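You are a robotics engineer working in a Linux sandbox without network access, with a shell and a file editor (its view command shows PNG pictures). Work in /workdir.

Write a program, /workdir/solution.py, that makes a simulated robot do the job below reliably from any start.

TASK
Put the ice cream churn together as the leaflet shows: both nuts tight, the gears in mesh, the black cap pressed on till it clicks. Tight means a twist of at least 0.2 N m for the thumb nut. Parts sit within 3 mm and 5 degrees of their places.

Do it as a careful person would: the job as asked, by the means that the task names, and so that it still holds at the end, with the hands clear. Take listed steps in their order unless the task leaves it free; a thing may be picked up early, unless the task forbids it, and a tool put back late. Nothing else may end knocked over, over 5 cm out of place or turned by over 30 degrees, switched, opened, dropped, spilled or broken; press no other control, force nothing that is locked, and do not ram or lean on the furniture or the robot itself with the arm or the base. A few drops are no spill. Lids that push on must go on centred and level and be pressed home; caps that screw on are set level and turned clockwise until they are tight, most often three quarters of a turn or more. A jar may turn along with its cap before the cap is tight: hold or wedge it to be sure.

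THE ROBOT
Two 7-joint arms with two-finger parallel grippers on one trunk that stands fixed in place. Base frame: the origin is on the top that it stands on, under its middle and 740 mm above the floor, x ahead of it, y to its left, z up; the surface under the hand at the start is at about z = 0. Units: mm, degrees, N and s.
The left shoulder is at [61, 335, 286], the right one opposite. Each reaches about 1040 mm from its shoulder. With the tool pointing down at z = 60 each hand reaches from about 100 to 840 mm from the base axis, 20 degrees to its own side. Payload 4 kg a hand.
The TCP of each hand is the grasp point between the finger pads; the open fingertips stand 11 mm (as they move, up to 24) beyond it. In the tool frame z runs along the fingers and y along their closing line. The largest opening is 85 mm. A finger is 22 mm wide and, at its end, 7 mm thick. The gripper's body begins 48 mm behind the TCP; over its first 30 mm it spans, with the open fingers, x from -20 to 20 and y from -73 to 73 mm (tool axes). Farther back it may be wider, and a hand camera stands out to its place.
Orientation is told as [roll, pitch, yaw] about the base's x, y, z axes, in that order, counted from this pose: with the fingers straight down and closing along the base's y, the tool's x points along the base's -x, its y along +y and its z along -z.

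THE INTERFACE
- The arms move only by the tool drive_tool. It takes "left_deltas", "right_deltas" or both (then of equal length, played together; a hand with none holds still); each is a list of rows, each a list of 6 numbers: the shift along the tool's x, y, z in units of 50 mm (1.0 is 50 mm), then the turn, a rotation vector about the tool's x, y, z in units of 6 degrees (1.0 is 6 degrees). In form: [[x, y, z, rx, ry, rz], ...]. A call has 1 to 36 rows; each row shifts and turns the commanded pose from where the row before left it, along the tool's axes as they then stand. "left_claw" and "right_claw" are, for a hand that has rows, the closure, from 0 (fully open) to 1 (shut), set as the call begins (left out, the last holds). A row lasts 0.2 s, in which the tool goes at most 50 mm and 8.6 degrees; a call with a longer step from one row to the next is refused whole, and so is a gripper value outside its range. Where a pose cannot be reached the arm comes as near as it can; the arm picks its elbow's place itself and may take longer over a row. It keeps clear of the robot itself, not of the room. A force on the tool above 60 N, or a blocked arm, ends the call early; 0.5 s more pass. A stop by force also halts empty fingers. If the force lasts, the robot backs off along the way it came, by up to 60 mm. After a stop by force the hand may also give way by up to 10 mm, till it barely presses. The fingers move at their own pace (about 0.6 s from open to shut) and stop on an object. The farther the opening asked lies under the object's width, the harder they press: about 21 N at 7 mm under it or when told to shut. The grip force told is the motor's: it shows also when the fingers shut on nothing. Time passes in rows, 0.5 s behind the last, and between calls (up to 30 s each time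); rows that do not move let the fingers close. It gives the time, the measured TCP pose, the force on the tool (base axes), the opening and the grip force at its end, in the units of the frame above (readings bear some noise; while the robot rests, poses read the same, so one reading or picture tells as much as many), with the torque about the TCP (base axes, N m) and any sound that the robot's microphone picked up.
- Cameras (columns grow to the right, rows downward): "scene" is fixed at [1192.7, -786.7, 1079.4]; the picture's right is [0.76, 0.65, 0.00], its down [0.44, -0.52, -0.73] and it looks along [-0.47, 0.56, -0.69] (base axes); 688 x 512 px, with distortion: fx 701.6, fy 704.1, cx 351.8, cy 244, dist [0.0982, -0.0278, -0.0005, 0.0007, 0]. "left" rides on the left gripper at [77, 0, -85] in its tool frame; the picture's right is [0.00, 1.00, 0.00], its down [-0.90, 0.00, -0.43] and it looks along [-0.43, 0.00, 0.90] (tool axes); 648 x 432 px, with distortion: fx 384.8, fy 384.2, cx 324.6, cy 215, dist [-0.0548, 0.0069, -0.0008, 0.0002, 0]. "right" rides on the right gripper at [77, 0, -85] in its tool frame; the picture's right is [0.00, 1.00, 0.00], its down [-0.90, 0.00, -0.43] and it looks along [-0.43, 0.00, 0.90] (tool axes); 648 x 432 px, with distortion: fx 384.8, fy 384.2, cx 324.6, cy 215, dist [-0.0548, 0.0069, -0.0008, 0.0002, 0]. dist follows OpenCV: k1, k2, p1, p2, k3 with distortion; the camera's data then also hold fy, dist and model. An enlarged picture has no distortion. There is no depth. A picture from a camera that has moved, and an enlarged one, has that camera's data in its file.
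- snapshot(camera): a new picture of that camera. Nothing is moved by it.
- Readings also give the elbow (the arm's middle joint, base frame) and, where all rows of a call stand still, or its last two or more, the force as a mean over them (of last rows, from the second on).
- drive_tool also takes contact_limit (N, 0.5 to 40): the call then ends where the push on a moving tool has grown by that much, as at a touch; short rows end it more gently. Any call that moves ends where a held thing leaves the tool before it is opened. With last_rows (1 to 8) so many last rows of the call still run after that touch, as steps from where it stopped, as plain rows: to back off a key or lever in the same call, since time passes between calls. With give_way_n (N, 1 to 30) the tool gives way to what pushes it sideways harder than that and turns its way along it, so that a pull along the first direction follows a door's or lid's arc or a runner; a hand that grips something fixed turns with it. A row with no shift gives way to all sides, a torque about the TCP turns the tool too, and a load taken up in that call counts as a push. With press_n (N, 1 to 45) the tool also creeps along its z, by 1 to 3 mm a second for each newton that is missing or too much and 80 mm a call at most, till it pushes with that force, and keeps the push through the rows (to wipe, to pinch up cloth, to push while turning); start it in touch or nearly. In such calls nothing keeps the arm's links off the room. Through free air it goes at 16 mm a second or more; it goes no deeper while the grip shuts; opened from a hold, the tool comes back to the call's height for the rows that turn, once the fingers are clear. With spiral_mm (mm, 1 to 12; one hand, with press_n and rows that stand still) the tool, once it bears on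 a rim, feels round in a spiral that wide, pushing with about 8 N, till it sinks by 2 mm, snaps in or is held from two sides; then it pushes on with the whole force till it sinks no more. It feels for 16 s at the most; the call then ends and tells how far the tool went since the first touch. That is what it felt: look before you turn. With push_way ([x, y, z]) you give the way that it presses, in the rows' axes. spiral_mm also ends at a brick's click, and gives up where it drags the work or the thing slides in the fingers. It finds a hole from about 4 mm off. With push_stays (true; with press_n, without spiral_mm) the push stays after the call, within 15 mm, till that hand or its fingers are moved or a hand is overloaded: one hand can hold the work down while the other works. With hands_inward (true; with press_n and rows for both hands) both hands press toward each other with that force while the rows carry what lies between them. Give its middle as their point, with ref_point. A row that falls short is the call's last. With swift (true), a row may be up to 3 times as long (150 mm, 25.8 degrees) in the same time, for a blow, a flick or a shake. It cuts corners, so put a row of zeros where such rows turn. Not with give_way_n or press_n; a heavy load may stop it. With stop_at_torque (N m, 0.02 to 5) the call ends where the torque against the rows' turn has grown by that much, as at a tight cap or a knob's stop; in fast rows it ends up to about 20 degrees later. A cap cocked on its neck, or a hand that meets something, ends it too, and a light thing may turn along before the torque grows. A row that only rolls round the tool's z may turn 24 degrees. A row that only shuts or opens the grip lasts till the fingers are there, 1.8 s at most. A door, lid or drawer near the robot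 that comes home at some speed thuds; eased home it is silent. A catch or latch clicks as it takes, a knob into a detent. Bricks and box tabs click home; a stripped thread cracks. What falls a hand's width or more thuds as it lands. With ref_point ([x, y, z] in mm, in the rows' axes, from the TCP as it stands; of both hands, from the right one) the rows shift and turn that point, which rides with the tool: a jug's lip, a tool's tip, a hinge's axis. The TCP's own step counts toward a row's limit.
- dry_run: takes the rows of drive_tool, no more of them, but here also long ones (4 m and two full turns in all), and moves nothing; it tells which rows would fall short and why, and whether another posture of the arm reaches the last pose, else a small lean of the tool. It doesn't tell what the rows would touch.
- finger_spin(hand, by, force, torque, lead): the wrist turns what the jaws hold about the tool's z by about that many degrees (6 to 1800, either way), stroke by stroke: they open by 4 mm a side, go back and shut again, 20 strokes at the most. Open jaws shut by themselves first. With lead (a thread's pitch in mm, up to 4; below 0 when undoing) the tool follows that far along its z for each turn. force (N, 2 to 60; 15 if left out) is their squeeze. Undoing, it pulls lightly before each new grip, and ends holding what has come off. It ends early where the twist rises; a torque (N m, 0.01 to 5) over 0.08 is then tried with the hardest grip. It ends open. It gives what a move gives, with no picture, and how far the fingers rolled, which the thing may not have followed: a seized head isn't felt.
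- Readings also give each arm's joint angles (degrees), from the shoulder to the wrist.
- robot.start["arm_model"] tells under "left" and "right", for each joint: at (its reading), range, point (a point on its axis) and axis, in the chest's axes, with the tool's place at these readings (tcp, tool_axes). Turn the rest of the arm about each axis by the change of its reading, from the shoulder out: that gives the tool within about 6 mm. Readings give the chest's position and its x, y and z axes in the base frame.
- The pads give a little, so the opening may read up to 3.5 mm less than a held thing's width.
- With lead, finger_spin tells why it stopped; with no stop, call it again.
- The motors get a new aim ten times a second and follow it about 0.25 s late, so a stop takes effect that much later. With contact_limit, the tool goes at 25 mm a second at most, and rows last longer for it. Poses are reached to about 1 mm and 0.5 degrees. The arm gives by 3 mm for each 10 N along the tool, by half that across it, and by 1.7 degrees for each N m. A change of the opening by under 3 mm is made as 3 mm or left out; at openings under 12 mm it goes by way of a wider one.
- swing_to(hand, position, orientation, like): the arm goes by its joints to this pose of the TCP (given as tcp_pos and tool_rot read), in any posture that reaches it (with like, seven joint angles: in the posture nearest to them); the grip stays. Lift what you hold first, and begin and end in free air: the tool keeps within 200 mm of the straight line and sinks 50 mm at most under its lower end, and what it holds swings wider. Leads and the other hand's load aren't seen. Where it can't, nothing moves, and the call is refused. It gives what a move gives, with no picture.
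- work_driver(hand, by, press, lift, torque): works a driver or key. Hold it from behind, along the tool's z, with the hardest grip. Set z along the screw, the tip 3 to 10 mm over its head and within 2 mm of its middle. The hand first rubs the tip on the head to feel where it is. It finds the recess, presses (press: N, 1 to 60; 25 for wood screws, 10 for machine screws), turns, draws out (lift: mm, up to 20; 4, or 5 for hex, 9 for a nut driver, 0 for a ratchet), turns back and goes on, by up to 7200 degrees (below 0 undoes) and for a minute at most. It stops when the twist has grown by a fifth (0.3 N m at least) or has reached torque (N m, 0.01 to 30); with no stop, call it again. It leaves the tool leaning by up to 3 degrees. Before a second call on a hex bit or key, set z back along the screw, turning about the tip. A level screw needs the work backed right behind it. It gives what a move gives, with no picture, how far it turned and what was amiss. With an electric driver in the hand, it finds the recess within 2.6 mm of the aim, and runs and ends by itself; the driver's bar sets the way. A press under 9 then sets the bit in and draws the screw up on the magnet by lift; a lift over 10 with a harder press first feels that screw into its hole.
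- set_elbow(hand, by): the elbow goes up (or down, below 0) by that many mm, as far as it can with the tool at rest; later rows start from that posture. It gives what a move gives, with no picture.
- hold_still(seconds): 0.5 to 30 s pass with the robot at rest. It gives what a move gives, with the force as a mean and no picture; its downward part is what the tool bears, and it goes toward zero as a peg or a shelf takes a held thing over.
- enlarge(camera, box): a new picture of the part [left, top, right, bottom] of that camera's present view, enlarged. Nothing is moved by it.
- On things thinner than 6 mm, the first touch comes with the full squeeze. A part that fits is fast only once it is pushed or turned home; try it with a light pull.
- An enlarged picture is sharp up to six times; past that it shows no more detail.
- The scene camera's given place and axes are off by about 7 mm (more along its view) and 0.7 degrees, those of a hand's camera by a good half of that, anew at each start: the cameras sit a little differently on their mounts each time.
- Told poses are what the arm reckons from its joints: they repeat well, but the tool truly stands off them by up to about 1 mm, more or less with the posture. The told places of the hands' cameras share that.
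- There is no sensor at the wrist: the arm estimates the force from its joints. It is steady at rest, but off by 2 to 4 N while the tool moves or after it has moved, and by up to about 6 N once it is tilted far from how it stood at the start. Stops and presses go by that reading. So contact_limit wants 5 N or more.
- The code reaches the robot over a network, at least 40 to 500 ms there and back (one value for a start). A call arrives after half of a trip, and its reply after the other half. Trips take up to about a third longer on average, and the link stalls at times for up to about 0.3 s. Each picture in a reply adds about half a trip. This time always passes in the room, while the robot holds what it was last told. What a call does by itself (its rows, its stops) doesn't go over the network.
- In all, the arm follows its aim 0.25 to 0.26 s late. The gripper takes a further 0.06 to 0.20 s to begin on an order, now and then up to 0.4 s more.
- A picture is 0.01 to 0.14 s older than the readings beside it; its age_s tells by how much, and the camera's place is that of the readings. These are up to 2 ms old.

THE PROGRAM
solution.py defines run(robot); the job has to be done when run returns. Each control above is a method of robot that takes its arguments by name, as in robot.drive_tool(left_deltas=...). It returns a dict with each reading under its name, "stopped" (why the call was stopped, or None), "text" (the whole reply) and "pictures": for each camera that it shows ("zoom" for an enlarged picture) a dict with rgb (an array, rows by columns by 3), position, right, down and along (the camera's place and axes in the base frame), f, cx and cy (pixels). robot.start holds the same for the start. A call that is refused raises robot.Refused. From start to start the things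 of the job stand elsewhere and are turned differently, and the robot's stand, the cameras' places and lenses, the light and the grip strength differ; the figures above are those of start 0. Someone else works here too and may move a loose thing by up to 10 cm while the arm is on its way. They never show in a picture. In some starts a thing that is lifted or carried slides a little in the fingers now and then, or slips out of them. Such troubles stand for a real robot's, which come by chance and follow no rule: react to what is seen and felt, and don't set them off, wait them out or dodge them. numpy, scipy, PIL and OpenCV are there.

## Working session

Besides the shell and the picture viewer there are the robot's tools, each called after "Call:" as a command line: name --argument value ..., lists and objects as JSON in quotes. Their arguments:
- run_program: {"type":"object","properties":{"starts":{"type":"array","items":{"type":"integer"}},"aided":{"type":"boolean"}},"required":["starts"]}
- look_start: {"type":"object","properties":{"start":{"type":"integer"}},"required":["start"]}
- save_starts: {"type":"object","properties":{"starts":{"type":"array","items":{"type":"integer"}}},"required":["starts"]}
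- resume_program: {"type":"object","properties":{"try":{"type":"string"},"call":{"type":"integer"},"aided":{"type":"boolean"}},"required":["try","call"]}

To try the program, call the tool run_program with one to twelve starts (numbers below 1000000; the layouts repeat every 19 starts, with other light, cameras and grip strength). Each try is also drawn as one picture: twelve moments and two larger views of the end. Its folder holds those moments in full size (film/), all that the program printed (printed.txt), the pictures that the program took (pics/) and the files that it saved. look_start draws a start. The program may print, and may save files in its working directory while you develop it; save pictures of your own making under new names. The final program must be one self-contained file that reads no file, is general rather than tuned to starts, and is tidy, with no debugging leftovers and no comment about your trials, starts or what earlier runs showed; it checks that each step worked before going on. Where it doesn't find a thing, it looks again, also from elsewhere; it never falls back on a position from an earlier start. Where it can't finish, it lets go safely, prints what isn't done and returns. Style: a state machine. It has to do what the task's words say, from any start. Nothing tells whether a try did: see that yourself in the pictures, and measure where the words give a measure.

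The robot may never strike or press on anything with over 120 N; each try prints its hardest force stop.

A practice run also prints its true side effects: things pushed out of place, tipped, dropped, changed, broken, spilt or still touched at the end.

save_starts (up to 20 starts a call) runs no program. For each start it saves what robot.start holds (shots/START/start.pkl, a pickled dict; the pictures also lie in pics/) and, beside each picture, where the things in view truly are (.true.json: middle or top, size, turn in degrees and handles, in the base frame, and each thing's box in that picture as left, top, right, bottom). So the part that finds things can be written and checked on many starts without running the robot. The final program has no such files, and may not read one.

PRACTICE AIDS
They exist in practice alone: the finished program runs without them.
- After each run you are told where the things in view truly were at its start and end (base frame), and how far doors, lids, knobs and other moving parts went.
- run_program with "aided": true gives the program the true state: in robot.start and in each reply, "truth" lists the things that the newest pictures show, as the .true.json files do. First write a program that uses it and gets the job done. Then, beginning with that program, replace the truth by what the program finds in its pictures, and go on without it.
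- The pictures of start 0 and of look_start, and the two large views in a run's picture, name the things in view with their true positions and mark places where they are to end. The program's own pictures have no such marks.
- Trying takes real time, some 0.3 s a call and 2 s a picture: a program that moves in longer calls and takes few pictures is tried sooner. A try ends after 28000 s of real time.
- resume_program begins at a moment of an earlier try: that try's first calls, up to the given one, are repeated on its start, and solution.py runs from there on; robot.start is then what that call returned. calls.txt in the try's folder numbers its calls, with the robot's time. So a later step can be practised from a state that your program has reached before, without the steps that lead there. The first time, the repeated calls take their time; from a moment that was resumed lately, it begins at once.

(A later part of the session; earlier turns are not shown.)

Call:
run_program --starts '[112,113,114,115,116,117,118,119,120,121,122,123]' --aided true

```text
start 112: the program ran to its end; ended at 604 s after 276 calls; force stops 0; side effects: none; picture: runs/018_start112/film.png
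truly, at the start (base frame, mm): steel canister middle [552.0, -369.0, 69.0], turned 174.0 degrees; freezer block middle [662.0, -180.0, 64.0], turned 75.0 degrees; freezer block middle [655.0, -243.0, 64.0], turned 90.0 degrees; freezer block middle [454.0, -142.0, 64.0], turned -95.0 degrees; freezer block middle [515.0, -233.0, 64.0], turned -90.0 degrees; churn paddle middle [495.0, 260.0, 94.0], turned 90.0 degrees; white canister lid middle [678.0, -338.0, 25.0], turned -149.0 degrees; red bridge middle [580.0, 171.0, 36.0], turned 0.0 degrees; small gear middle [431.0, 227.0, 22.0], turned -148.0 degrees; crank gear middle [495.0, 370.0, 31.0], turned -79.0 degrees; thumb nut middle [722.0, 165.0, 19.0], turned -133.0 degrees; thumb nut middle [528.0, 249.0, 19.0], turned 84.0 degrees; pin cap middle [437.0, 291.0, 20.0], turned 67.0 degrees; ice cream churn leaflet middle [250.0, 16.0, 133.0], turned 78.0 degrees; churn pail middle [550.0, -5.0, 95.0], turned 90.0 degrees; ice cream churn board middle [580.0, -5.0, 17.0], turned 90.0 degrees
truly, at the end (base frame, mm): steel canister middle [550.0, -4.0, 79.0], turned -142.0 degrees; freezer block middle [510.0, -43.0, 74.0], turned -135.0 degrees; freezer block middle [511.0, 35.0, 74.0], turned 135.0 degrees; freezer block middle [590.0, 36.0, 74.0], turned 45.0 degrees; freezer block middle [591.0, -45.0, 74.0], turned -45.0 degrees; churn paddle middle [550.0, -4.0, 108.0], turned 60.0 degrees; white canister lid middle [678.0, -338.0, 25.0], turned -149.0 degrees; red bridge middle [580.0, 171.0, 36.0], turned 0.0 degrees; small gear middle [431.0, 227.0, 22.0], turned -148.0 degrees; crank gear middle [495.0, 370.0, 31.0], turned -79.0 degrees; thumb nut middle [722.0, 165.0, 19.0], turned -133.0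 degrees; thumb nut middle [528.0, 249.0, 19.0], turned 84.0 degrees; pin cap middle [437.0, 291.0, 20.0], turned 67.0 degrees; churn pail middle [550.0, -5.0, 95.0], turned 90.0 degrees; ice cream churn board middle [580.0, -5.0, 17.0], turned 90.0 degrees; ice cream churn leaflet middle [250.0, 16.0, 133.0], turned 78.0 degrees
carry: forced drop
carry: forced drop
carry: forced drop
Not done: lid, bridge, thumb nut, thumb nut, small gear, crank gear, black cap

start 113: the program ran to its end; ended at 1775 s after 498 calls; force stops 0; side effects: none; picture: runs/018_start113/film.png
truly, at the start (base frame, mm): steel canister middle [425.0, -374.0, 69.0], turned 160.0 degrees; freezer block middle [555.0, -155.0, 64.0], turned -90.0 degrees; freezer block middle [563.0, -255.0, 64.0], turned 71.0 degrees; freezer block middle [430.0, -170.0, 64.0], turned -88.0 degrees; freezer block middle [415.0, -233.0, 64.0], turned -90.0 degrees; churn paddle middle [395.0, 260.0, 94.0], turned 90.0 degrees; white canister lid middle [568.0, -436.0, 19.0], turned -53.0 degrees; red bridge middle [480.0, 171.0, 36.0], turned 0.0 degrees; small gear middle [355.0, 404.0, 17.0], turned 166.0 degrees; crank gear middle [462.0, 264.0, 31.0], turned -25.0 degrees; thumb nut middle [627.0, 191.0, 19.0], turned -70.0 degrees; thumb nut middle [345.0, 286.0, 19.0], turned 75.0 degrees; pin cap middle [606.0, 296.0, 20.0], turned 22.0 degrees; churn pail middle [450.0, -5.0, 95.0], turned 90.0 degrees; ice cream churn board middle [480.0, -5.0, 17.0], turned 90.0 degrees; ice cream churn leaflet middle [167.0, -47.0, 133.0], turned 87.0 degrees
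truly, at the end (base frame, mm): steel canister middle [449.0, -4.0, 79.0], turned -172.0 degrees; freezer block middle [411.0, -44.0, 74.0], turned -135.0 degrees; freezer block middle [490.0, 34.0, 74.0], turned 44.0 degrees; freezer block middle [490.0, -45.0, 74.0], turned -45.0 degrees; freezer block middle [410.0, 36.0, 74.0], turned 135.0 degrees; churn paddle middle [412.0, 434.0, 39.0], turned -90.0 degrees; white canister lid middle [568.0, -436.0, 19.0], turned -53.0 degrees; red bridge middle [480.0, 171.0, 36.0], turned 0.0 degrees; small gear middle [356.0, 405.0, 17.0], turned 167.0 degrees; crank gear middle [462.0, 264.0, 31.0], turned -25.0 degrees; thumb nut middle [627.0, 191.0, 19.0], turned -70.0 degrees; thumb nut middle [345.0, 286.0, 19.0], turned 75.0 degrees; pin cap middle [606.0, 296.0, 20.0], turned 22.0 degrees; churn pail middle [450.0, -5.0, 95.0], turned 90.0 degrees; yellow t-shirt middle [172.0, -609.0, 33.0], its own corners (two of the hem, then the upper outer ends) [[187.0, -565.0, 1.0], [191.0, -620.0, 1.0], [191.0, -708.0, 1.0], [120.0, -564.0, 1.0]], the middle of its top edge [170.0, -639.0, 57.0], 19% lying open; ice cream churn board middle [480.0, -5.0, 17.0], turned 90.0 degrees
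grasp: the freezer block slipped out of the fingers
carry: forced drop
grasp: the freezer block slipped out of the fingers
approach: the freezer block isn't where it was
carry: forced drop
grasp: the freezer block slipped out of the fingers
approach: the freezer block has been moved
carry: the freezer block slipped out of the fingers
drag: no hand could take the freezer block as it lay
carry: forced drop
survey: not every part could be found
survey: not every part could be found
Not done: paddle, lid, bridge, thumb nut, thumb nut, small gear, crank gear, black cap

start 114: the program ran to its end; ended at 207 s after 90 calls; force stops 0; side effects: none; picture: runs/018_start114/film.png
truly, at the start (base frame, mm): steel canister middle [448.0, -375.0, 65.0], turned -102.0 degrees; freezer block middle [605.0, -105.0, 64.0], turned -90.0 degrees; freezer block middle [605.0, -193.0, 64.0], turned 90.0 degrees; freezer block middle [465.0, -115.0, 64.0], turned 90.0 degrees; freezer block middle [465.0, -183.0, 64.0], turned -90.0 degrees; churn paddle middle [445.0, 310.0, 94.0], turned 90.0 degrees; white canister lid middle [559.0, -295.0, 25.0], turned -84.0 degrees; red bridge middle [530.0, 221.0, 36.0], turned 0.0 degrees; small gear middle [673.0, 455.0, 17.0], turned 172.0 degrees; crank gear middle [695.0, 102.0, 28.0], turned -95.0 degrees; thumb nut middle [662.0, 214.0, 19.0], turned -30.0 degrees; thumb nut middle [497.0, 334.0, 19.0], turned -36.0 degrees; pin cap middle [397.0, 360.0, 20.0], turned 130.0 degrees; ice cream churn leaflet middle [236.0, 71.0, 133.0], turned 86.0 degrees; churn pail middle [500.0, 45.0, 95.0], turned 90.0 degrees; yellow t-shirt middle [222.0, -559.0, 33.0], its own corners (two of the hem, then the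 upper outer ends) [[237.0, -515.0, 1.0], [241.0, -570.0, 1.0], [241.0, -658.0, 1.0], [170.0, -514.0, 1.0]], the middle of its top edge [220.0, -589.0, 57.0], 19% lying open
truly, at the end (base frame, mm): steel canister middle [310.0, -450.0, 42.0], turned -55.0 degrees; freezer block middle [605.0, -105.0, 64.0], turned -90.0 degrees; freezer block middle [605.0, -193.0, 64.0], turned 90.0 degrees; freezer block middle [465.0, -115.0, 64.0], turned 90.0 degrees; freezer block middle [465.0, -183.0, 64.0], turned -90.0 degrees; churn paddle middle [445.0, 310.0, 94.0], turned 90.0 degrees; white canister lid middle [559.0, -295.0, 25.0], turned -84.0 degrees; red bridge middle [530.0, 221.0, 36.0], turned 0.0 degrees; small gear middle [673.0, 455.0, 17.0], turned 172.0 degrees; crank gear middle [695.0, 102.0, 28.0], turned -95.0 degrees; thumb nut middle [662.0, 214.0, 19.0], turned -30.0 degrees; thumb nut middle [497.0, 334.0, 19.0], turned -36.0 degrees; pin cap middle [397.0, 360.0, 20.0], turned 130.0 degrees; yellow t-shirt middle [222.0, -559.0, 33.0], its own corners (two of the hem, then the upper outer ends) [[237.0, -515.0, 1.0], [241.0, -570.0, 1.0], [241.0, -658.0, 1.0], [170.0, -514.0, 1.0]], the middle of its top edge [220.0, -589.0, 57.0], 19% lying open
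carry: forced drop
survey: the right arm can't reach
survey: the right arm can't reach
survey: the right arm can't reach
survey: the right arm can't reach
survey: the right arm can't reach
survey: the right arm can't reach
survey: the right arm can't reach
survey: the right arm can't reach
Not done: canister, freezer block, freezer block, freezer block, freezer block, paddle, lid, bridge, thumb nut, thumb nut, small gear, crank gear, black cap

start 115: the program ran to its end; ended at 825 s after 264 calls; force stops 0; side effects: ices block3 is still touched; picture: runs/018_start115/film.png
truly, at the start (base frame, mm): steel canister middle [538.0, -373.0, 66.0], turned 58.0 degrees; freezer block middle [655.0, -105.0, 64.0], turned -90.0 degrees; freezer block middle [655.0, -193.0, 64.0], turned 90.0 degrees; freezer block middle [515.0, -115.0, 64.0], turned 90.0 degrees; freezer block middle [490.0, -227.0, 64.0], turned 175.0 degrees; churn paddle middle [495.0, 310.0, 94.0], turned 90.0 degrees; white canister lid middle [683.0, -298.0, 25.0], turned -141.0 degrees; red bridge middle [580.0, 221.0, 36.0], turned 0.0 degrees; small gear middle [717.0, 296.0, 22.0], turned -90.0 degrees; crank gear middle [556.0, 348.0, 31.0], turned 95.0 degrees; thumb nut middle [739.0, 404.0, 10.0], turned -154.0 degrees; thumb nut middle [641.0, 459.0, 12.0], turned 4.0 degrees; pin cap middle [439.0, 307.0, 20.0], turned 118.0 degrees; ice cream churn leaflet middle [279.0, 16.0, 133.0], turned 83.0 degrees; churn pail middle [550.0, 45.0, 95.0], turned 90.0 degrees; ice cream churn board middle [580.0, 45.0, 17.0], turned 90.0 degrees
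truly, at the end (base frame, mm): steel canister middle [550.0, 45.0, 79.0], turned -113.0 degrees; freezer block middle [510.0, 6.0, 74.0], turned -132.0 degrees; freezer block middle [591.0, 5.0, 74.0], turned -45.0 degrees; freezer block middle [511.0, 86.0, 74.0], turned 135.0 degrees; freezer block middle [456.0, -189.0, 153.0], turned 168.0 degrees; churn paddle middle [495.0, 310.0, 94.0], turned 90.0 degrees; white canister lid middle [683.0, -298.0, 25.0], turned -141.0 degrees; red bridge middle [580.0, 221.0, 36.0], turned 0.0 degrees; small gear middle [717.0, 296.0, 22.0], turned -90.0 degrees; crank gear middle [556.0, 348.0, 31.0], turned 95.0 degrees; thumb nut middle [739.0, 404.0, 10.0], turned -154.0 degrees; thumb nut middle [641.0, 459.0, 12.0], turned 4.0 degrees; pin cap middle [439.0, 307.0, 20.0], turned 118.0 degrees; ice cream churn leaflet middle [279.0, 16.0, 133.0], turned 83.0 degrees; churn pail middle [550.0, 45.0, 95.0], turned 90.0 degrees; ice cream churn board middle [580.0, 45.0, 17.0], turned 90.0 degrees
carry: forced drop
survey: not every part could be found
approach: the canister isn't where it was
carry: forced drop
carry: no clear way for the left arm
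carry: no clear way for the left arm
carry: no clear way for the left arm
carry: no clear way for the left arm
carry: no clear way for the left arm
carry: no clear way for the left arm
carry: no clear way for the left arm
carry: no clear way for the left arm
carry: no clear way for the left arm
carry: no clear way for the left arm
carry: no clear way for the left arm
Not done: freezer block, paddle, lid, bridge, thumb nut, thumb nut, small gear, crank gear, black cap

start 116: the program ran to its end; ended at 656 s after 264 calls; force stops 0; side effects: none; picture: runs/018_start116/film.png
truly, at the start (base frame, mm): steel canister middle [480.0, -292.0, 69.0], turned -15.0 degrees; freezer block middle [655.0, -105.0, 64.0], turned -90.0 degrees; freezer block middle [676.0, -214.0, 64.0], turned -106.0 degrees; freezer block middle [515.0, -115.0, 64.0], turned 90.0 degrees; freezer block middle [515.0, -183.0, 64.0], turned -90.0 degrees; churn paddle middle [495.0, 310.0, 94.0], turned 90.0 degrees; white canister lid middle [705.0, -322.0, 25.0], turned -86.0 degrees; red bridge middle [580.0, 221.0, 36.0], turned 0.0 degrees; small gear middle [760.0, 206.0, 12.0], turned -125.0 degrees; crank gear middle [727.0, 428.0, 31.0], turned 165.0 degrees; thumb nut middle [672.0, 61.0, 19.0], turned 136.0 degrees; thumb nut middle [722.0, 352.0, 19.0], turned -98.0 degrees; pin cap middle [550.0, 278.0, 20.0], turned 100.0 degrees; ice cream churn leaflet middle [301.0, -61.0, 133.0], turned 86.0 degrees; churn pail middle [550.0, 45.0, 95.0], turned 90.0 degrees; ice cream churn board middle [580.0, 45.0, 17.0], turned 90.0 degrees
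truly, at the end (base frame, mm): steel canister middle [549.0, 43.0, 79.0], turned 13.0 degrees; freezer block middle [591.0, 83.0, 74.0], turned 41.0 degrees; freezer block middle [589.0, 3.0, 74.0], turned -47.0 degrees; freezer block middle [511.0, 83.0, 74.0], turned 134.0 degrees; freezer block middle [509.0, 3.0, 74.0], turned -134.0 degrees; churn paddle middle [547.0, 46.0, 108.0], turned 59.0 degrees; white canister lid middle [705.0, -322.0, 25.0], turned -86.0 degrees; red bridge middle [580.0, 221.0, 36.0], turned 0.0 degrees; small gear middle [760.0, 206.0, 12.0], turned -125.0 degrees; crank gear middle [727.0, 428.0, 31.0], turned 165.0 degrees; thumb nut middle [672.0, 61.0, 19.0], turned 136.0 degrees; thumb nut middle [722.0, 352.0, 19.0], turned -98.0 degrees; pin cap middle [550.0, 278.0, 20.0], turned 99.0 degrees; churn pail middle [550.0, 43.0, 95.0], turned 88.0 degrees; ice cream churn board middle [580.0, 45.0, 17.0], turned 90.0 degrees; ice cream churn leaflet middle [301.0, -61.0, 133.0], turned 86.0 degrees
approach: the canister has been moved
insert: the freezer block stays 94 mm above its seat
align: the freezer block can't be put in as it is held
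Not done: lid, bridge, thumb nut, thumb nut, small gear, crank gear, black cap

start 117: the program ran to its end; ended at 655 s after 269 calls; force stops 0; side effects: none; picture: runs/018_start117/film.png
truly, at the start (base frame, mm): steel canister middle [480.0, -438.0, 69.0], turned -175.0 degrees; freezer block middle [640.0, -147.0, 64.0], turned -160.0 degrees; freezer block middle [605.0, -293.0, 64.0], turned 90.0 degrees; freezer block middle [465.0, -215.0, 64.0], turned 90.0 degrees; freezer block middle [465.0, -283.0, 64.0], turned -90.0 degrees; churn paddle middle [445.0, 210.0, 94.0], turned 90.0 degrees; white canister lid middle [646.0, -453.0, 25.0], turned -99.0 degrees; red bridge middle [530.0, 121.0, 36.0], turned 0.0 degrees; small gear middle [652.0, 36.0, 22.0], turned -11.0 degrees; crank gear middle [570.0, 239.0, 31.0], turned -174.0 degrees; thumb nut middle [662.0, 244.0, 19.0], turned 122.0 degrees; thumb nut middle [687.0, 360.0, 12.0], turned 159.0 degrees; pin cap middle [413.0, 254.0, 20.0], turned -79.0 degrees; ice cream churn leaflet middle [212.0, -8.0, 133.0], turned 92.0 degrees; churn pail middle [500.0, -55.0, 95.0], turned 90.0 degrees; ice cream churn board middle [530.0, -55.0, 17.0], turned 90.0 degrees
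truly, at the end (base frame, mm): steel canister middle [500.0, -54.0, 79.0], turned -150.0 degrees; freezer block middle [460.0, -95.0, 74.0], turned -135.0 degrees; freezer block middle [459.0, -14.0, 74.0], turned 135.0 degrees; freezer block middle [540.0, -16.0, 74.0], turned 45.0 degrees; freezer block middle [540.0, -94.0, 74.0], turned -45.0 degrees; churn paddle middle [500.0, -54.0, 108.0], turned 60.0 degrees; white canister lid middle [646.0, -453.0, 25.0], turned -99.0 degrees; red bridge middle [530.0, 121.0, 36.0], turned 0.0 degrees; small gear middle [652.0, 36.0, 22.0], turned -11.0 degrees; crank gear middle [570.0, 239.0, 31.0], turned -174.0 degrees; thumb nut middle [662.0, 244.0, 19.0], turned 122.0 degrees; thumb nut middle [687.0, 360.0, 12.0], turned 159.0 degrees; pin cap middle [413.0, 254.0, 20.0], turned -79.0 degrees; churn pail middle [500.0, -55.0, 95.0], turned 90.0 degrees; ice cream churn board middle [530.0, -55.0, 17.0], turned 90.0 degrees; ice cream churn leaflet middle [212.0, -8.0, 133.0], turned 92.0 degrees
approach: the canister isn't where it was
carry: forced drop
carry: forced drop
Not done: lid, bridge, thumb nut, thumb nut, small gear, crank gear, black cap

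start 118: the program ran to its end; ended at 900 s after 377 calls; force stops 0; side effects: ices paddle is still touched; picture: runs/018_start118/film.png
truly, at the start (base frame, mm): steel canister middle [499.0, -451.0, 69.0], turned -73.0 degrees; freezer block middle [655.0, -205.0, 64.0], turned -90.0 degrees; freezer block middle [655.0, -293.0, 64.0], turned 90.0 degrees; freezer block middle [515.0, -215.0, 64.0], turned 90.0 degrees; freezer block middle [442.0, -314.0, 64.0], turned 101.0 degrees; churn paddle middle [495.0, 210.0, 94.0], turned 90.0 degrees; white canister lid middle [659.0, -450.0, 25.0], turned -41.0 degrees; red bridge middle [580.0, 121.0, 36.0], turned 0.0 degrees; small gear middle [664.0, 314.0, 22.0], turned -41.0 degrees; crank gear middle [710.0, -21.0, 31.0], turned 40.0 degrees; thumb nut middle [762.0, 217.0, 8.0], turned -112.0 degrees; thumb nut middle [725.0, 119.0, 19.0], turned 157.0 degrees; pin cap middle [456.0, 331.0, 20.0], turned -139.0 degrees; churn pail middle [550.0, -55.0, 95.0], turned 90.0 degrees; ice cream churn leaflet middle [257.0, -40.0, 133.0], turned 80.0 degrees; ice cream churn board middle [580.0, -55.0, 17.0], turned 90.0 degrees
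truly, at the end (base frame, mm): steel canister middle [550.0, -54.0, 79.0], turned -15.0 degrees; freezer block middle [590.0, -94.0, 74.0], turned -45.0 degrees; freezer block middle [510.0, -94.0, 74.0], turned -135.0 degrees; freezer block middle [591.0, -14.0, 74.0], turned 45.0 degrees; freezer block middle [512.0, -15.0, 74.0], turned 135.0 degrees; churn paddle middle [554.0, -51.0, 232.0], turned -59.0 degrees; white canister lid middle [659.0, -450.0, 25.0], turned -41.0 degrees; red bridge middle [580.0, 121.0, 36.0], turned 0.0 degrees; small gear middle [664.0, 314.0, 22.0], turned -41.0 degrees; crank gear middle [710.0, -21.0, 31.0], turned 40.0 degrees; thumb nut middle [762.0, 217.0, 8.0], turned -112.0 degrees; thumb nut middle [725.0, 119.0, 19.0], turned 156.0 degrees; pin cap middle [456.0, 331.0, 20.0], turned -139.0 degrees; churn pail middle [550.0, -55.0, 95.0], turned 90.0 degrees; ice cream churn board middle [580.0, -55.0, 17.0], turned 90.0 degrees; ice cream churn leaflet middle [257.0, -40.0, 133.0], turned 80.0 degrees
carry: forced drop
carry: forced drop
carry: forced drop
carry: the freezer block slipped out of the fingers
grasp: the freezer block slipped out of the fingers
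carry: forced drop
carry: the paddle slipped out of the fingers
align: the paddle can't be put in as it is held
carry: the paddle slipped out of the fingers
align: the paddle can't be put in as it is held
carry: no clear way for the left arm
carry: no clear way for the left arm
carry: no clear way for the left arm
carry: no clear way for the left arm
carry: no clear way for the left arm
carry: no clear way for the left arm
Not done: paddle, lid, bridge, thumb nut, thumb nut, small gear, crank gear, black cap

start 119: the program ran to its end; ended at 862 s after 324 calls; force stops 0; side effects: none; picture: runs/018_start119/film.png
truly, at the start (base frame, mm): steel canister middle [452.0, -389.0, 63.0], turned -57.0 degrees; freezer block middle [605.0, -105.0, 64.0], turned -90.0 degrees; freezer block middle [605.0, -193.0, 64.0], turned 90.0 degrees; freezer block middle [465.0, -115.0, 64.0], turned 90.0 degrees; freezer block middle [465.0, -183.0, 64.0], turned -90.0 degrees; churn paddle middle [445.0, 310.0, 94.0], turned 90.0 degrees; white canister lid middle [636.0, -318.0, 25.0], turned 48.0 degrees; red bridge middle [530.0, 221.0, 36.0], turned 0.0 degrees; small gear middle [453.0, 454.0, 17.0], turned -34.0 degrees; crank gear middle [578.0, 317.0, 31.0], turned -44.0 degrees; thumb nut middle [677.0, 211.0, 19.0], turned 119.0 degrees; thumb nut middle [394.0, 400.0, 19.0], turned 170.0 degrees; pin cap middle [676.0, 383.0, 20.0], turned 43.0 degrees; churn pail middle [500.0, 45.0, 95.0], turned 90.0 degrees; ice cream churn board middle [530.0, 45.0, 17.0], turned 90.0 degrees; ice cream churn leaflet middle [197.0, 45.0, 133.0], turned 94.0 degrees
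truly, at the end (base frame, mm): steel canister middle [499.0, 44.0, 79.0], turned 150.0 degrees; freezer block middle [539.0, 85.0, 74.0], turned 46.0 degrees; freezer block middle [459.0, 5.0, 74.0], turned -134.0 degrees; freezer block middle [459.0, 84.0, 74.0], turned 134.0 degrees; freezer block middle [539.0, 6.0, 74.0], turned -44.0 degrees; churn paddle middle [499.0, 45.0, 108.0], turned 30.0 degrees; white canister lid middle [636.0, -318.0, 25.0], turned 48.0 degrees; red bridge middle [530.0, 221.0, 36.0], turned 0.0 degrees; small gear middle [453.0, 455.0, 17.0], turned -37.0 degrees; crank gear middle [578.0, 317.0, 31.0], turned -44.0 degrees; thumb nut middle [677.0, 211.0, 19.0], turned 118.0 degrees; thumb nut middle [394.0, 400.0, 19.0], turned 170.0 degrees; pin cap middle [676.0, 383.0, 20.0], turned 43.0 degrees; churn pail middle [499.0, 45.0, 95.0], turned 90.0 degrees; ice cream churn board middle [530.0, 45.0, 17.0], turned 90.0 degrees; ice cream churn leaflet middle [197.0, 45.0, 133.0], turned 94.0 degrees
carry: forced drop
carry: forced drop
carry: forced drop
carry: forced drop
insert: the paddle stays 23 mm above its seat
Not done: lid, bridge, thumb nut, thumb nut, small gear, crank gear, black cap

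start 120: the program ran to its end; ended at 750 s after 300 calls; force stops 0; side effects: none; picture: runs/018_start120/film.png
truly, at the start (base frame, mm): steel canister middle [385.0, -375.0, 69.0], turned -175.0 degrees; freezer block middle [555.0, -155.0, 64.0], turned -90.0 degrees; freezer block middle [555.0, -243.0, 64.0], turned 90.0 degrees; freezer block middle [415.0, -165.0, 64.0], turned 90.0 degrees; freezer block middle [375.0, -262.0, 64.0], turned -147.0 degrees; churn paddle middle [395.0, 260.0, 94.0], turned 90.0 degrees; white canister lid middle [622.0, -348.0, 25.0], turned 84.0 degrees; red bridge middle [480.0, 171.0, 36.0], turned 0.0 degrees; small gear middle [625.0, 289.0, 22.0], turned -171.0 degrees; crank gear middle [550.0, 270.0, 31.0], turned 90.0 degrees; thumb nut middle [384.0, 355.0, 19.0], turned 89.0 degrees; thumb nut middle [534.0, 409.0, 12.0], turned -175.0 degrees; pin cap middle [483.0, 351.0, 20.0], turned 71.0 degrees; ice cream churn leaflet middle [207.0, 64.0, 133.0], turned 92.0 degrees; churn pail middle [450.0, -5.0, 95.0], turned 90.0 degrees; ice cream churn board middle [480.0, -5.0, 17.0], turned 90.0 degrees
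truly, at the end (base frame, mm): steel canister middle [449.0, -5.0, 79.0], turned -142.0 degrees; freezer block middle [490.0, -44.0, 74.0], turned -45.0 degrees; freezer block middle [411.0, 34.0, 74.0], turned 135.0 degrees; freezer block middle [490.0, 36.0, 74.0], turned 45.0 degrees; freezer block middle [409.0, -46.0, 74.0], turned -135.0 degrees; churn paddle middle [449.0, -5.0, 108.0], turned -30.0 degrees; white canister lid middle [622.0, -348.0, 25.0], turned 84.0 degrees; red bridge middle [480.0, 171.0, 36.0], turned 0.0 degrees; small gear middle [625.0, 289.0, 22.0], turned -171.0 degrees; crank gear middle [550.0, 270.0, 31.0], turned 90.0 degrees; thumb nut middle [534.0, 409.0, 12.0], turned -175.0 degrees; pin cap middle [483.0, 351.0, 20.0], turned 71.0 degrees; churn pail middle [450.0, -5.0, 95.0], turned 90.0 degrees; ice cream churn board middle [480.0, -5.0, 17.0], turned 90.0 degrees; ice cream churn leaflet middle [207.0, 64.0, 133.0], turned 92.0 degrees; yellow t-shirt middle [172.0, -609.0, 33.0], its own corners (two of the hem, then the upper outer ends) [[187.0, -565.0, 1.0], [191.0, -620.0, 1.0], [191.0, -708.0, 1.0], [120.0, -564.0, 1.0]], the middle of its top edge [170.0, -639.0, 57.0], 19% lying open
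carry: forced drop
carry: forced drop
grasp: the paddle slipped out of the fingers
Not done: lid, bridge, thumb nut, thumb nut, small gear, crank gear, black cap

start 121: the program ran to its end; ended at 935 s after 349 calls; force stops 0; side effects: none; picture: runs/018_start121/film.png
truly, at the start (base frame, mm): steel canister middle [478.0, -265.0, 69.0], turned -144.0 degrees; freezer block middle [685.0, -36.0, 64.0], turned 155.0 degrees; freezer block middle [655.0, -143.0, 64.0], turned 90.0 degrees; freezer block middle [500.0, -51.0, 64.0], turned -95.0 degrees; freezer block middle [444.0, -162.0, 64.0], turned -80.0 degrees; churn paddle middle [495.0, 360.0, 94.0], turned 90.0 degrees; white canister lid middle [721.0, -295.0, 21.0], turned 28.0 degrees; red bridge middle [580.0, 271.0, 36.0], turned 0.0 degrees; small gear middle [724.0, 353.0, 22.0], turned -176.0 degrees; crank gear middle [435.0, 440.0, 31.0], turned -84.0 degrees; thumb nut middle [677.0, 162.0, 19.0], turned 91.0 degrees; thumb nut middle [585.0, 342.0, 19.0], turned -44.0 degrees; pin cap middle [708.0, 266.0, 20.0], turned 22.0 degrees; ice cream churn leaflet middle [247.0, 89.0, 133.0], turned 86.0 degrees; churn pail middle [550.0, 95.0, 95.0], turned 90.0 degrees; ice cream churn board middle [580.0, 95.0, 17.0], turned 90.0 degrees
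truly, at the end (base frame, mm): steel canister middle [551.0, 96.0, 79.0], turned -113.0 degrees; freezer block middle [590.0, 137.0, 74.0], turned 45.0 degrees; freezer block middle [511.0, 134.0, 74.0], turned 135.0 degrees; freezer block middle [588.0, 56.0, 74.0], turned -45.0 degrees; freezer block middle [511.0, 55.0, 74.0], turned -135.0 degrees; churn paddle middle [551.0, 96.0, 108.0], turned 15.0 degrees; white canister lid middle [721.0, -295.0, 21.0], turned 28.0 degrees; red bridge middle [580.0, 271.0, 36.0], turned 0.0 degrees; small gear middle [724.0, 353.0, 22.0], turned -176.0 degrees; crank gear middle [417.0, 542.0, 20.0], turned -46.0 degrees; thumb nut middle [677.0, 162.0, 19.0], turned 91.0 degrees; thumb nut middle [585.0, 342.0, 19.0], turned -44.0 degrees; pin cap middle [708.0, 266.0, 20.0], turned 22.0 degrees; churn pail middle [550.0, 95.0, 95.0], turned 90.0 degrees; ice cream churn board middle [580.0, 95.0, 17.0], turned 90.0 degrees; ice cream churn leaflet middle [247.0, 89.0, 133.0], turned 86.0 degrees
carry: forced drop
carry: forced drop
drag: no hand could take the paddle as it lay
drag: no hand could take the paddle as it lay
approach: the paddle has been moved
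grasp: the fingers met something on the way to the paddle
approach: the paddle isn't where it was
grasp: the fingers met something on the way to the paddle
Not done: lid, bridge, thumb nut, thumb nut, small gear, crank gear, black cap

start 122: the program ran to its end; ended at 1191 s after 425 calls; force stops 0; side effects: ices paddle is still touched; ices can was dropped, not set down; ices block2 was dropped, not set down; ices block1 was dropped, not set down; ices block0 was dropped, not set down; picture: runs/018_start122/film.png
truly, at the start (base frame, mm): steel canister middle [528.0, -348.0, 69.0], turned 161.0 degrees; freezer block middle [655.0, -105.0, 64.0], turned -90.0 degrees; freezer block middle [638.0, -192.0, 64.0], turned -159.0 degrees; freezer block middle [515.0, -115.0, 64.0], turned 90.0 degrees; freezer block middle [513.0, -196.0, 64.0], turned -90.0 degrees; churn paddle middle [495.0, 310.0, 94.0], turned 90.0 degrees; white canister lid middle [671.0, -338.0, 25.0], turned 78.0 degrees; red bridge middle [580.0, 221.0, 36.0], turned 0.0 degrees; small gear middle [729.0, 207.0, 22.0], turned -32.0 degrees; crank gear middle [695.0, 325.0, 31.0], turned 145.0 degrees; thumb nut middle [703.0, 419.0, 19.0], turned 96.0 degrees; thumb nut middle [547.0, 359.0, 19.0], turned 63.0 degrees; pin cap middle [479.0, 468.0, 9.0], turned -44.0 degrees; ice cream churn leaflet middle [259.0, -43.0, 133.0], turned 96.0 degrees; churn pail middle [550.0, 45.0, 95.0], turned 90.0 degrees; ice cream churn board middle [580.0, 45.0, 17.0], turned 90.0 degrees
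truly, at the end (base frame, mm): steel canister middle [553.0, 48.0, 79.0], turned -166.0 degrees; freezer block middle [593.0, 10.0, 74.0], turned -45.0 degrees; freezer block middle [513.0, 88.0, 74.0], turned 135.0 degrees; freezer block middle [593.0, 89.0, 74.0], turned 44.0 degrees; freezer block middle [513.0, 10.0, 74.0], turned -136.0 degrees; churn paddle middle [563.0, -172.0, 145.0], turned 126.0 degrees; white canister lid middle [671.0, -338.0, 25.0], turned 78.0 degrees; red bridge middle [580.0, 221.0, 36.0], turned 0.0 degrees; small gear middle [729.0, 207.0, 22.0], turned -32.0 degrees; crank gear middle [695.0, 325.0, 31.0], turned 145.0 degrees; thumb nut middle [703.0, 419.0, 19.0], turned 96.0 degrees; thumb nut middle [547.0, 359.0, 19.0], turned 63.0 degrees; pin cap middle [479.0, 468.0, 9.0], turned -44.0 degrees; churn pail middle [553.0, 49.0, 95.0], turned 90.0 degrees; ice cream churn board middle [580.0, 45.0, 17.0], turned 90.0 degrees; ice cream churn leaflet middle [259.0, -43.0, 133.0], turned 96.0 degrees
carry: forced drop
carry: forced drop
carry: forced drop
carry: forced drop
approach: the freezer block has been moved
approach: the freezer block isn't where it was
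drag: no hand could take the freezer block as it lay
carry: forced drop
grasp: the paddle slipped out of the fingers
carry: no clear way for the right arm
carry: no clear way for the right arm
carry: no clear way for the right arm
carry: no clear way for the right arm
carry: no clear way for the right arm
carry: no clear way for the right arm
carry: no clear way for the right arm
carry: no clear way for the right arm
carry: no clear way for the right arm
Not done: paddle, lid, bridge, thumb nut, thumb nut, small gear, crank gear, black cap

start 123: the program ran to its end; ended at 1324 s after 484 calls; force stops 2, the hardest at 74 N; side effects: none; picture: runs/018_start123/film.png
truly, at the start (base frame, mm): steel canister middle [215.0, -211.0, 69.0], turned -48.0 degrees; freezer block middle [495.0, -148.0, 64.0], turned -135.0 degrees; freezer block middle [433.0, -211.0, 64.0], turned 45.0 degrees; freezer block middle [389.0, -57.0, 64.0], turned 45.0 degrees; freezer block middle [321.0, -88.0, 64.0], turned 36.0 degrees; churn paddle middle [675.0, 258.0, 94.0], turned 45.0 degrees; white canister lid middle [357.0, -320.0, 25.0], turned -108.0 degrees; red bridge middle [672.0, 135.0, 36.0], turned -45.0 degrees; small gear middle [498.0, 170.0, 22.0], turned 168.0 degrees; crank gear middle [817.0, 250.0, 31.0], turned 14.0 degrees; thumb nut middle [592.0, 253.0, 19.0], turned -31.0 degrees; thumb nut middle [712.0, 398.0, 12.0], turned 37.0 degrees; pin cap middle [698.0, 236.0, 20.0], turned -159.0 degrees; ice cream churn leaflet middle [379.0, 255.0, 133.0], turned 48.0 degrees; churn pail middle [527.0, 32.0, 95.0], turned 45.0 degrees; ice cream churn board middle [548.0, 11.0, 17.0], turned 45.0 degrees
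truly, at the end (base frame, mm): steel canister middle [540.0, 7.0, 79.0], turned -26.0 degrees; freezer block middle [485.0, 12.0, 74.0], turned 178.0 degrees; freezer block middle [545.0, 63.0, 74.0], turned 87.0 degrees; freezer block middle [538.0, -48.0, 74.0], turned -94.0 degrees; freezer block middle [596.0, 6.0, 74.0], turned -3.0 degrees; churn paddle middle [541.0, 7.0, 108.0], turned 15.0 degrees; white canister lid middle [351.0, -333.0, 25.0], turned -112.0 degrees; red bridge middle [692.0, 103.0, 36.0], turned -48.0 degrees; small gear middle [526.0, 139.0, 22.0], turned 176.0 degrees; crank gear middle [843.0, 210.0, 31.0], turned 11.0 degrees; thumb nut middle [621.0, 224.0, 19.0], turned -31.0 degrees; thumb nut middle [720.0, 391.0, 8.0], turned 25.0 degrees; pin cap middle [723.0, 202.0, 20.0], turned -162.0 degrees; churn pail middle [541.0, 9.0, 95.0], turned 42.0 degrees; ice cream churn board middle [561.0, -14.0, 17.0], turned 42.0 degrees; ice cream churn leaflet middle [407.0, 326.0, 133.0], turned 49.0 degrees
survey: the left arm was stopped: stopped in row 10 (left hand): the force on the tool passed its limit at 74 N (the readings are from after the stop); the commanded pose is now the measured one
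carry: forced drop
survey: the left arm was stopped: stopped in row 2 (left hand): the force on the tool passed its limit at 62 N (the readings are from after the stop); the commanded pose is now the measured one
approach: the canister has been moved
carry: the canister slipped out of the fingers
approach: the freezer block has been moved
approach: the lid has been moved
carry: forced drop
approach: the freezer block has been moved
approach: the freezer block isn't where it was
approach: the paddle has been moved
Not done: lid, bridge, thumb nut, thumb nut, small gear, crank gear, black cap
```

```bash
cd /workdir/dev; python3 lv.py 018:123 0 75 ar | cut -c1-230 | grep -v "RECOG" | head -90
```

```text
0 0s STATE get_ready
1 2s {n5} [431.6 -157.1 380.3] [0.0 0.0 0.1] [-0.7 0.0 -0.5] 85.1 
2 4s {n5} [428.4 165.1 379.8] [0.0 0.0 0.0] [0.7 1.6 1.1] 85.1 
3 12s {n36} [401.0 -548.7 380.0] [0.1 -0.2 97.7] [-0.6 -1.2 0.6] 85.1 
4 13s {n3} [400.0 -560.5 379.9] [0.1 -0.1 90.2] [0.4 0.2 0.1] 85.1 
4 13s STATE survey
5 15s {n6} [420.3 59.5 379.9] [0.1 0.1 0.0] [0.5 1.7 1.0] 85.1 
6 17s set_elbow {hand: left by: 31.21} [420.3 59.5 379.8] [0.0 0.1 0.0] [1.3 1.4 0.9] 85.1 
7 18s {n1 claw 0.0} [420.3 59.5 379.8] [0.0 0.0 0.0] [1.2 1.5 0.9] 85.1 
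10 20s {n1 claw 0.6} [420.3 59.5 379.8] [0.0 0.1 0.0] [1.4 1.5 0.9] 33.6 
11 21s {n2} [420.3 59.5 379.8] [0.0 0.1 0.0] [1.3 1.6 0.8] 33.6 
13 24s {n1 claw 1.0} [420.3 59.5 379.8] [0.0 0.1 0.0] [1.5 1.4 0.7] 0.0 
14 24s TRACK 002 pail match 0.55 len 1747 (525.9 31.1 11.0 yaw 44.9 tilt 0.0) d=[0.09 0.23 -0.] r=[-0.01 0.01 -0.02]
15 34s {n36} [633.1 215.5 379.8] [0.0 0.0 -97.5] [0.6 1.8 0.9] 0.0 
16 36s {n3} [639.1 220.3 379.3] [-0.1 0.1 -90.2] [0.7 1.1 1.6] 0.0 
18 40s {n14} [300.5 -99.9 379.0] [0.1 0.3 -134.8] [1.6 0.8 0.4] 0.0 
20 44s {n15} [640.6 220.3 378.7] [0.0 0.0 -45.1] [1.4 0.7 0.0] 0.0 
22 48s {n9} [539.5 59.7 380.9] [0.2 -0.1 -89.9] [1.1 1.3 -0.3] 0.0 
23 48s TRACK 004 pail match 0.57 len 7181 (525.4 30.7 11.1 yaw 44.9 tilt 0.1) d=[0.16 -0.18 0.15] r=[0.01 0.13 0.01]
24 58s {n11} [420.6 382.1 378.9] [-0.1 0.0 -45.3] [0.6 0.2 0.5] 0.0 
26 75s {n9} [398.1 560.4 379.4] [0.2 0.0 -89.6] [2.1 1.1 1.3] 0.0 
27 76s {n1 claw 0.0} [400.0 -560.2 380.1] [0.1 -0.1 90.2] [0.1 0.2 0.1] 85.1 
30 78s {n1 claw 0.6} [400.0 -560.2 380.1] [0.1 -0.1 90.2] [0.2 0.1 -0.1] 34.4 
31 80s {n2} [400.0 -560.2 380.1] [0.1 -0.1 90.2] [0.3 0.2 0.0] 34.4 
33 83s {n8 claw 0.0} [344.7 -390.1 242.5] [-0.1 0.2 120.3] [0.2 -0.1 -1.3] 84.7 
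35 86s {n8 claw 0.0} [442.7 -255.5 229.0] [9.2 -11.9 149.2] [-0.2 -0.6 -0.3] 84.7 
37 98s {n8 claw 0.0} [647.9 -358.9 227.6] [0.0 -0.1 120.1] [0.8 0.6 0.4] 84.7 
39 102s {n12 claw 0.0} [561.1 -439.3 240.9] [-18.8 -8.2 61.5] [1.0 1.2 -0.4] 84.7 
41 113s {n9} [400.1 -561.8 381.0] [0.1 -0.3 89.9] [0.1 0.3 0.0] 84.7 
42 116s {n10 claw 0.0} [507.7 355.9 272.5] [-2.4 0.9 -119.7] [-1.6 0.1 5.7] 86.5 stopped in row 10 (left hand): the force on the tool passed its limit at 74 N (the readings are from after the stop) {stops so far: 1 the hardest at 
42 116s TROUBLE survey the left arm was stopped: stopped in row 10 (left hand): the force on the tool passed its limit at 74 N (the readings are from after the stop)
42 116s STATE recover
43 117s {n2} [508.4 355.9 273.0] [-1.7 0.9 -119.7] [-0.7 1.0 4.0] 86.5 {stops so far: 1 the hardest at 74 N}
43 117s STATE choose
43 117s STATE approach plan left canister final from (212.9 -211.3 12.1 yaw 2.2 tilt 0.7) lean 1 grip [19.8 34.29 121.41] goal (525.4 30.7 21.1 yaw 44.9 tilt 0.0)
44 122s {n16 claw 0.68} [247.0 -152.9 180.1] [0.4 0.1 155.8] [0.3 2.5 0.0] 26.8 {stops so far: 1 the hardest at 74 N}
46 124s {n2} [233.5 -175.6 177.8] [0.5 -0.6 152.4] [0.4 -0.1 1.1] 26.8 {stops so far: 1 the hardest at 74 N}
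47 124s TRACK 007 canister match 0.66 len 526 (214.4 -210.8 11.2 yaw 3.3 tilt 0.1) d=[1.46 0.49 -0.86] r=[0.35 -0.64 1.13]
47 124s STATE grasp canister
48 128s {n13 contact_limit: 6.0} [232.8 -174.5 132.1] [-0.2 0.2 152.9] [-0.1 1.8 1.8] 26.8 {stops so far: 1 the hardest at 74 N}
49 130s {n1 claw 1.0} [232.8 -174.6 132.3] [-0.1 0.2 152.9] [0.0 1.6 1.9] 4.4 {stops so far: 1 the hardest at 74 N}
50 132s {n6} [232.3 -175.0 167.5] [-0.3 0.2 152.9] [0.7 1.2 -2.1] 4.4 {stops so far: 1 the hardest at 74 N}
50 132s STATE carry canister
50 132s DROP canister rise 33 tilt 12
51 134s {n7} [232.3 -174.3 200.2] [6.5 10.4 153.7] [0.4 1.2 -1.7] 4.4 {stops so far: 1 the hardest at 74 N}
52 136s {n1 claw 0.77} [232.3 -174.4 200.1] [6.5 10.4 153.7] [0.6 1.1 0.5] 19.9 {stops so far: 1 the hardest at 74 N}
53 137s {n3} [232.3 -174.4 200.0] [6.5 10.4 153.7] [0.7 1.0 0.5] 19.9 {stops so far: 1 the hardest at 74 N}
53 137s TROUBLE carry forced drop
53 137s STATE recover canister
54 139s {n8} [227.5 -166.6 244.3] [6.5 10.4 153.7] [0.3 0.9 0.4] 19.9 {stops so far: 1 the hardest at 74 N}
54 139s STATE choose canister
54 139s TRUTH [(steel canister [232.0 -233.0 69.0] -47.0 0)]
54 139s STATE survey canister
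55 143s {n13} [299.3 -99.1 379.6] [0.3 0.1 -135.2] [0.5 -0.3 1.0] 19.9 {stops so far: 1 the hardest at 74 N}
56 144s {n1 claw 1.0} [299.3 -99.2 379.6] [0.3 0.1 -135.3] [0.5 -0.4 1.1] 0.0 {stops so far: 1 the hardest at 74 N}
58 148s {n15} [419.7 -99.4 380.6] [-0.1 0.0 135.0] [0.6 1.5 2.1] 0.0 {stops so far: 1 the hardest at 74 N}
59 148s TRACK 009 pail match 0.59 len 2228 (526.2 31.6 11.0 yaw 45.0 tilt 0.0) d=[0.25 0.01 0.01] r=[0.04 0.01 -0.04]
60 158s {n22} [398.6 560.6 378.2] [0.0 -0.2 -90.0] [1.1 -0.3 1.4] 0.0 {stops so far: 1 the hardest at 74 N}
61 162s {n12 claw 0.0} [271.0 -257.2 292.4] [0.0 -0.3 150.1] [-0.7 -0.2 0.6] 84.7 {stops so far: 1 the hardest at 74 N}
63 165s {n12 claw 0.0} [206.7 -114.3 272.1] [0.3 -0.1 -150.2] [0.6 1.0 0.7] 84.7 {stops so far: 1 the hardest at 74 N}
65 170s {n8 claw 0.0} [307.9 -207.9 220.8] [-0.5 0.0 179.9] [1.1 0.1 1.4] 84.7 {stops so far: 1 the hardest at 74 N}
67 173s {n8 claw 0.0} [387.0 -339.6 222.9] [0.0 0.4 149.9] [-0.4 0.8 0.7] 84.7 {stops so far: 1 the hardest at 74 N}
69 178s {n12 claw 0.0} [347.3 -42.2 223.4] [6.8 -13.6 -150.9] [-0.4 -2.2 -0.3] 84.7 {stops so far: 1 the hardest at 74 N}
71 181s {n11 claw 0.0} [227.0 27.1 226.5] [-8.4 -12.5 -89.3] [2.5 -1.6 0.9] 84.7 {stops so far: 1 the hardest at 74 N}
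72 183s set_elbow {hand: right by: 29.08} [226.9 27.1 226.1] [-8.4 -12.5 -89.3] [1.1 -0.6 1.5] 84.7 {stops so far: 1 the hardest at 74 N}
74 200s {n28} [401.7 -560.8 379.8] [-0.3 -0.2 90.2] [1.0 -0.5 -0.8] 84.7 {stops so far: 1 the hardest at 74 N}
75 203s {n12 claw 0.0} [485.9 299.1 236.8] [-11.0 -10.1 -148.3] [-3.4 11.8 21.4] 86.8 {stops so far: 1 the hardest at 74 N}
```

```bash
cd /workdir/dev; ls; wc -l src/*.py; cat dev.json; cat build.sh; ls /workdir/runs | tail -30
```

```text
build.sh
c1.py
c2.py
c3.py
cal4.pkl
collect.py
d1.pkl
d1.py
d2.py
d3.py
d4.py
d5.py
dev.json
dims.py
ed.py
ex1.py
ex2.py
ex3.py
ex_lib.py
f1.py
f2.py
f3.py
f4.py
f5.py
harness.py
lib.py
lv.py
mont.py
ov
p1.py
poses4.pkl
probe_mount.py
probe_wrist.py
r1.py
src
src_v1
src_v2
src_v3
src_v4
src_v5
t1.py
t2.py
t3.py
t4.py
t5.py
t6.py
t7.py
trace.py
v1.py
w1.py
w2.py
w3.py
   237 src/a_geometry.py
   311 src/b_parts.py
   268 src/c_vision.py
   160 src/d_finder.py
   193 src/e_hand.py
   342 src/f_room.py
   666 src/g_job.py
  2177 total
{"max_setbacks":8,"max_time":2000,"go_on":false,"seed":2,"stop_after":6,"drop":{"canister":[120,28,0.7],"freezer block":[130,30,0.4],"paddle":[140,15,0.85]}}
#!/bin/sh
# usage: build.sh extra-files...   (none: the final program)
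cd /workdir/dev; cat src/*.py "$@" > ../solution.py
011_start36
012_start21
013_start100
013_start101
013_start102
013_start103
013_start104
013_start105
013_start106
013_start107
013_start108
013_start109
013_start110
013_start111
014_start0
015_start0
016_start0
017_start0
018_start112
018_start113
018_start114
018_start115
018_start116
018_start117
018_start118
018_start119
018_start120
018_start121
018_start122
018_start123
```

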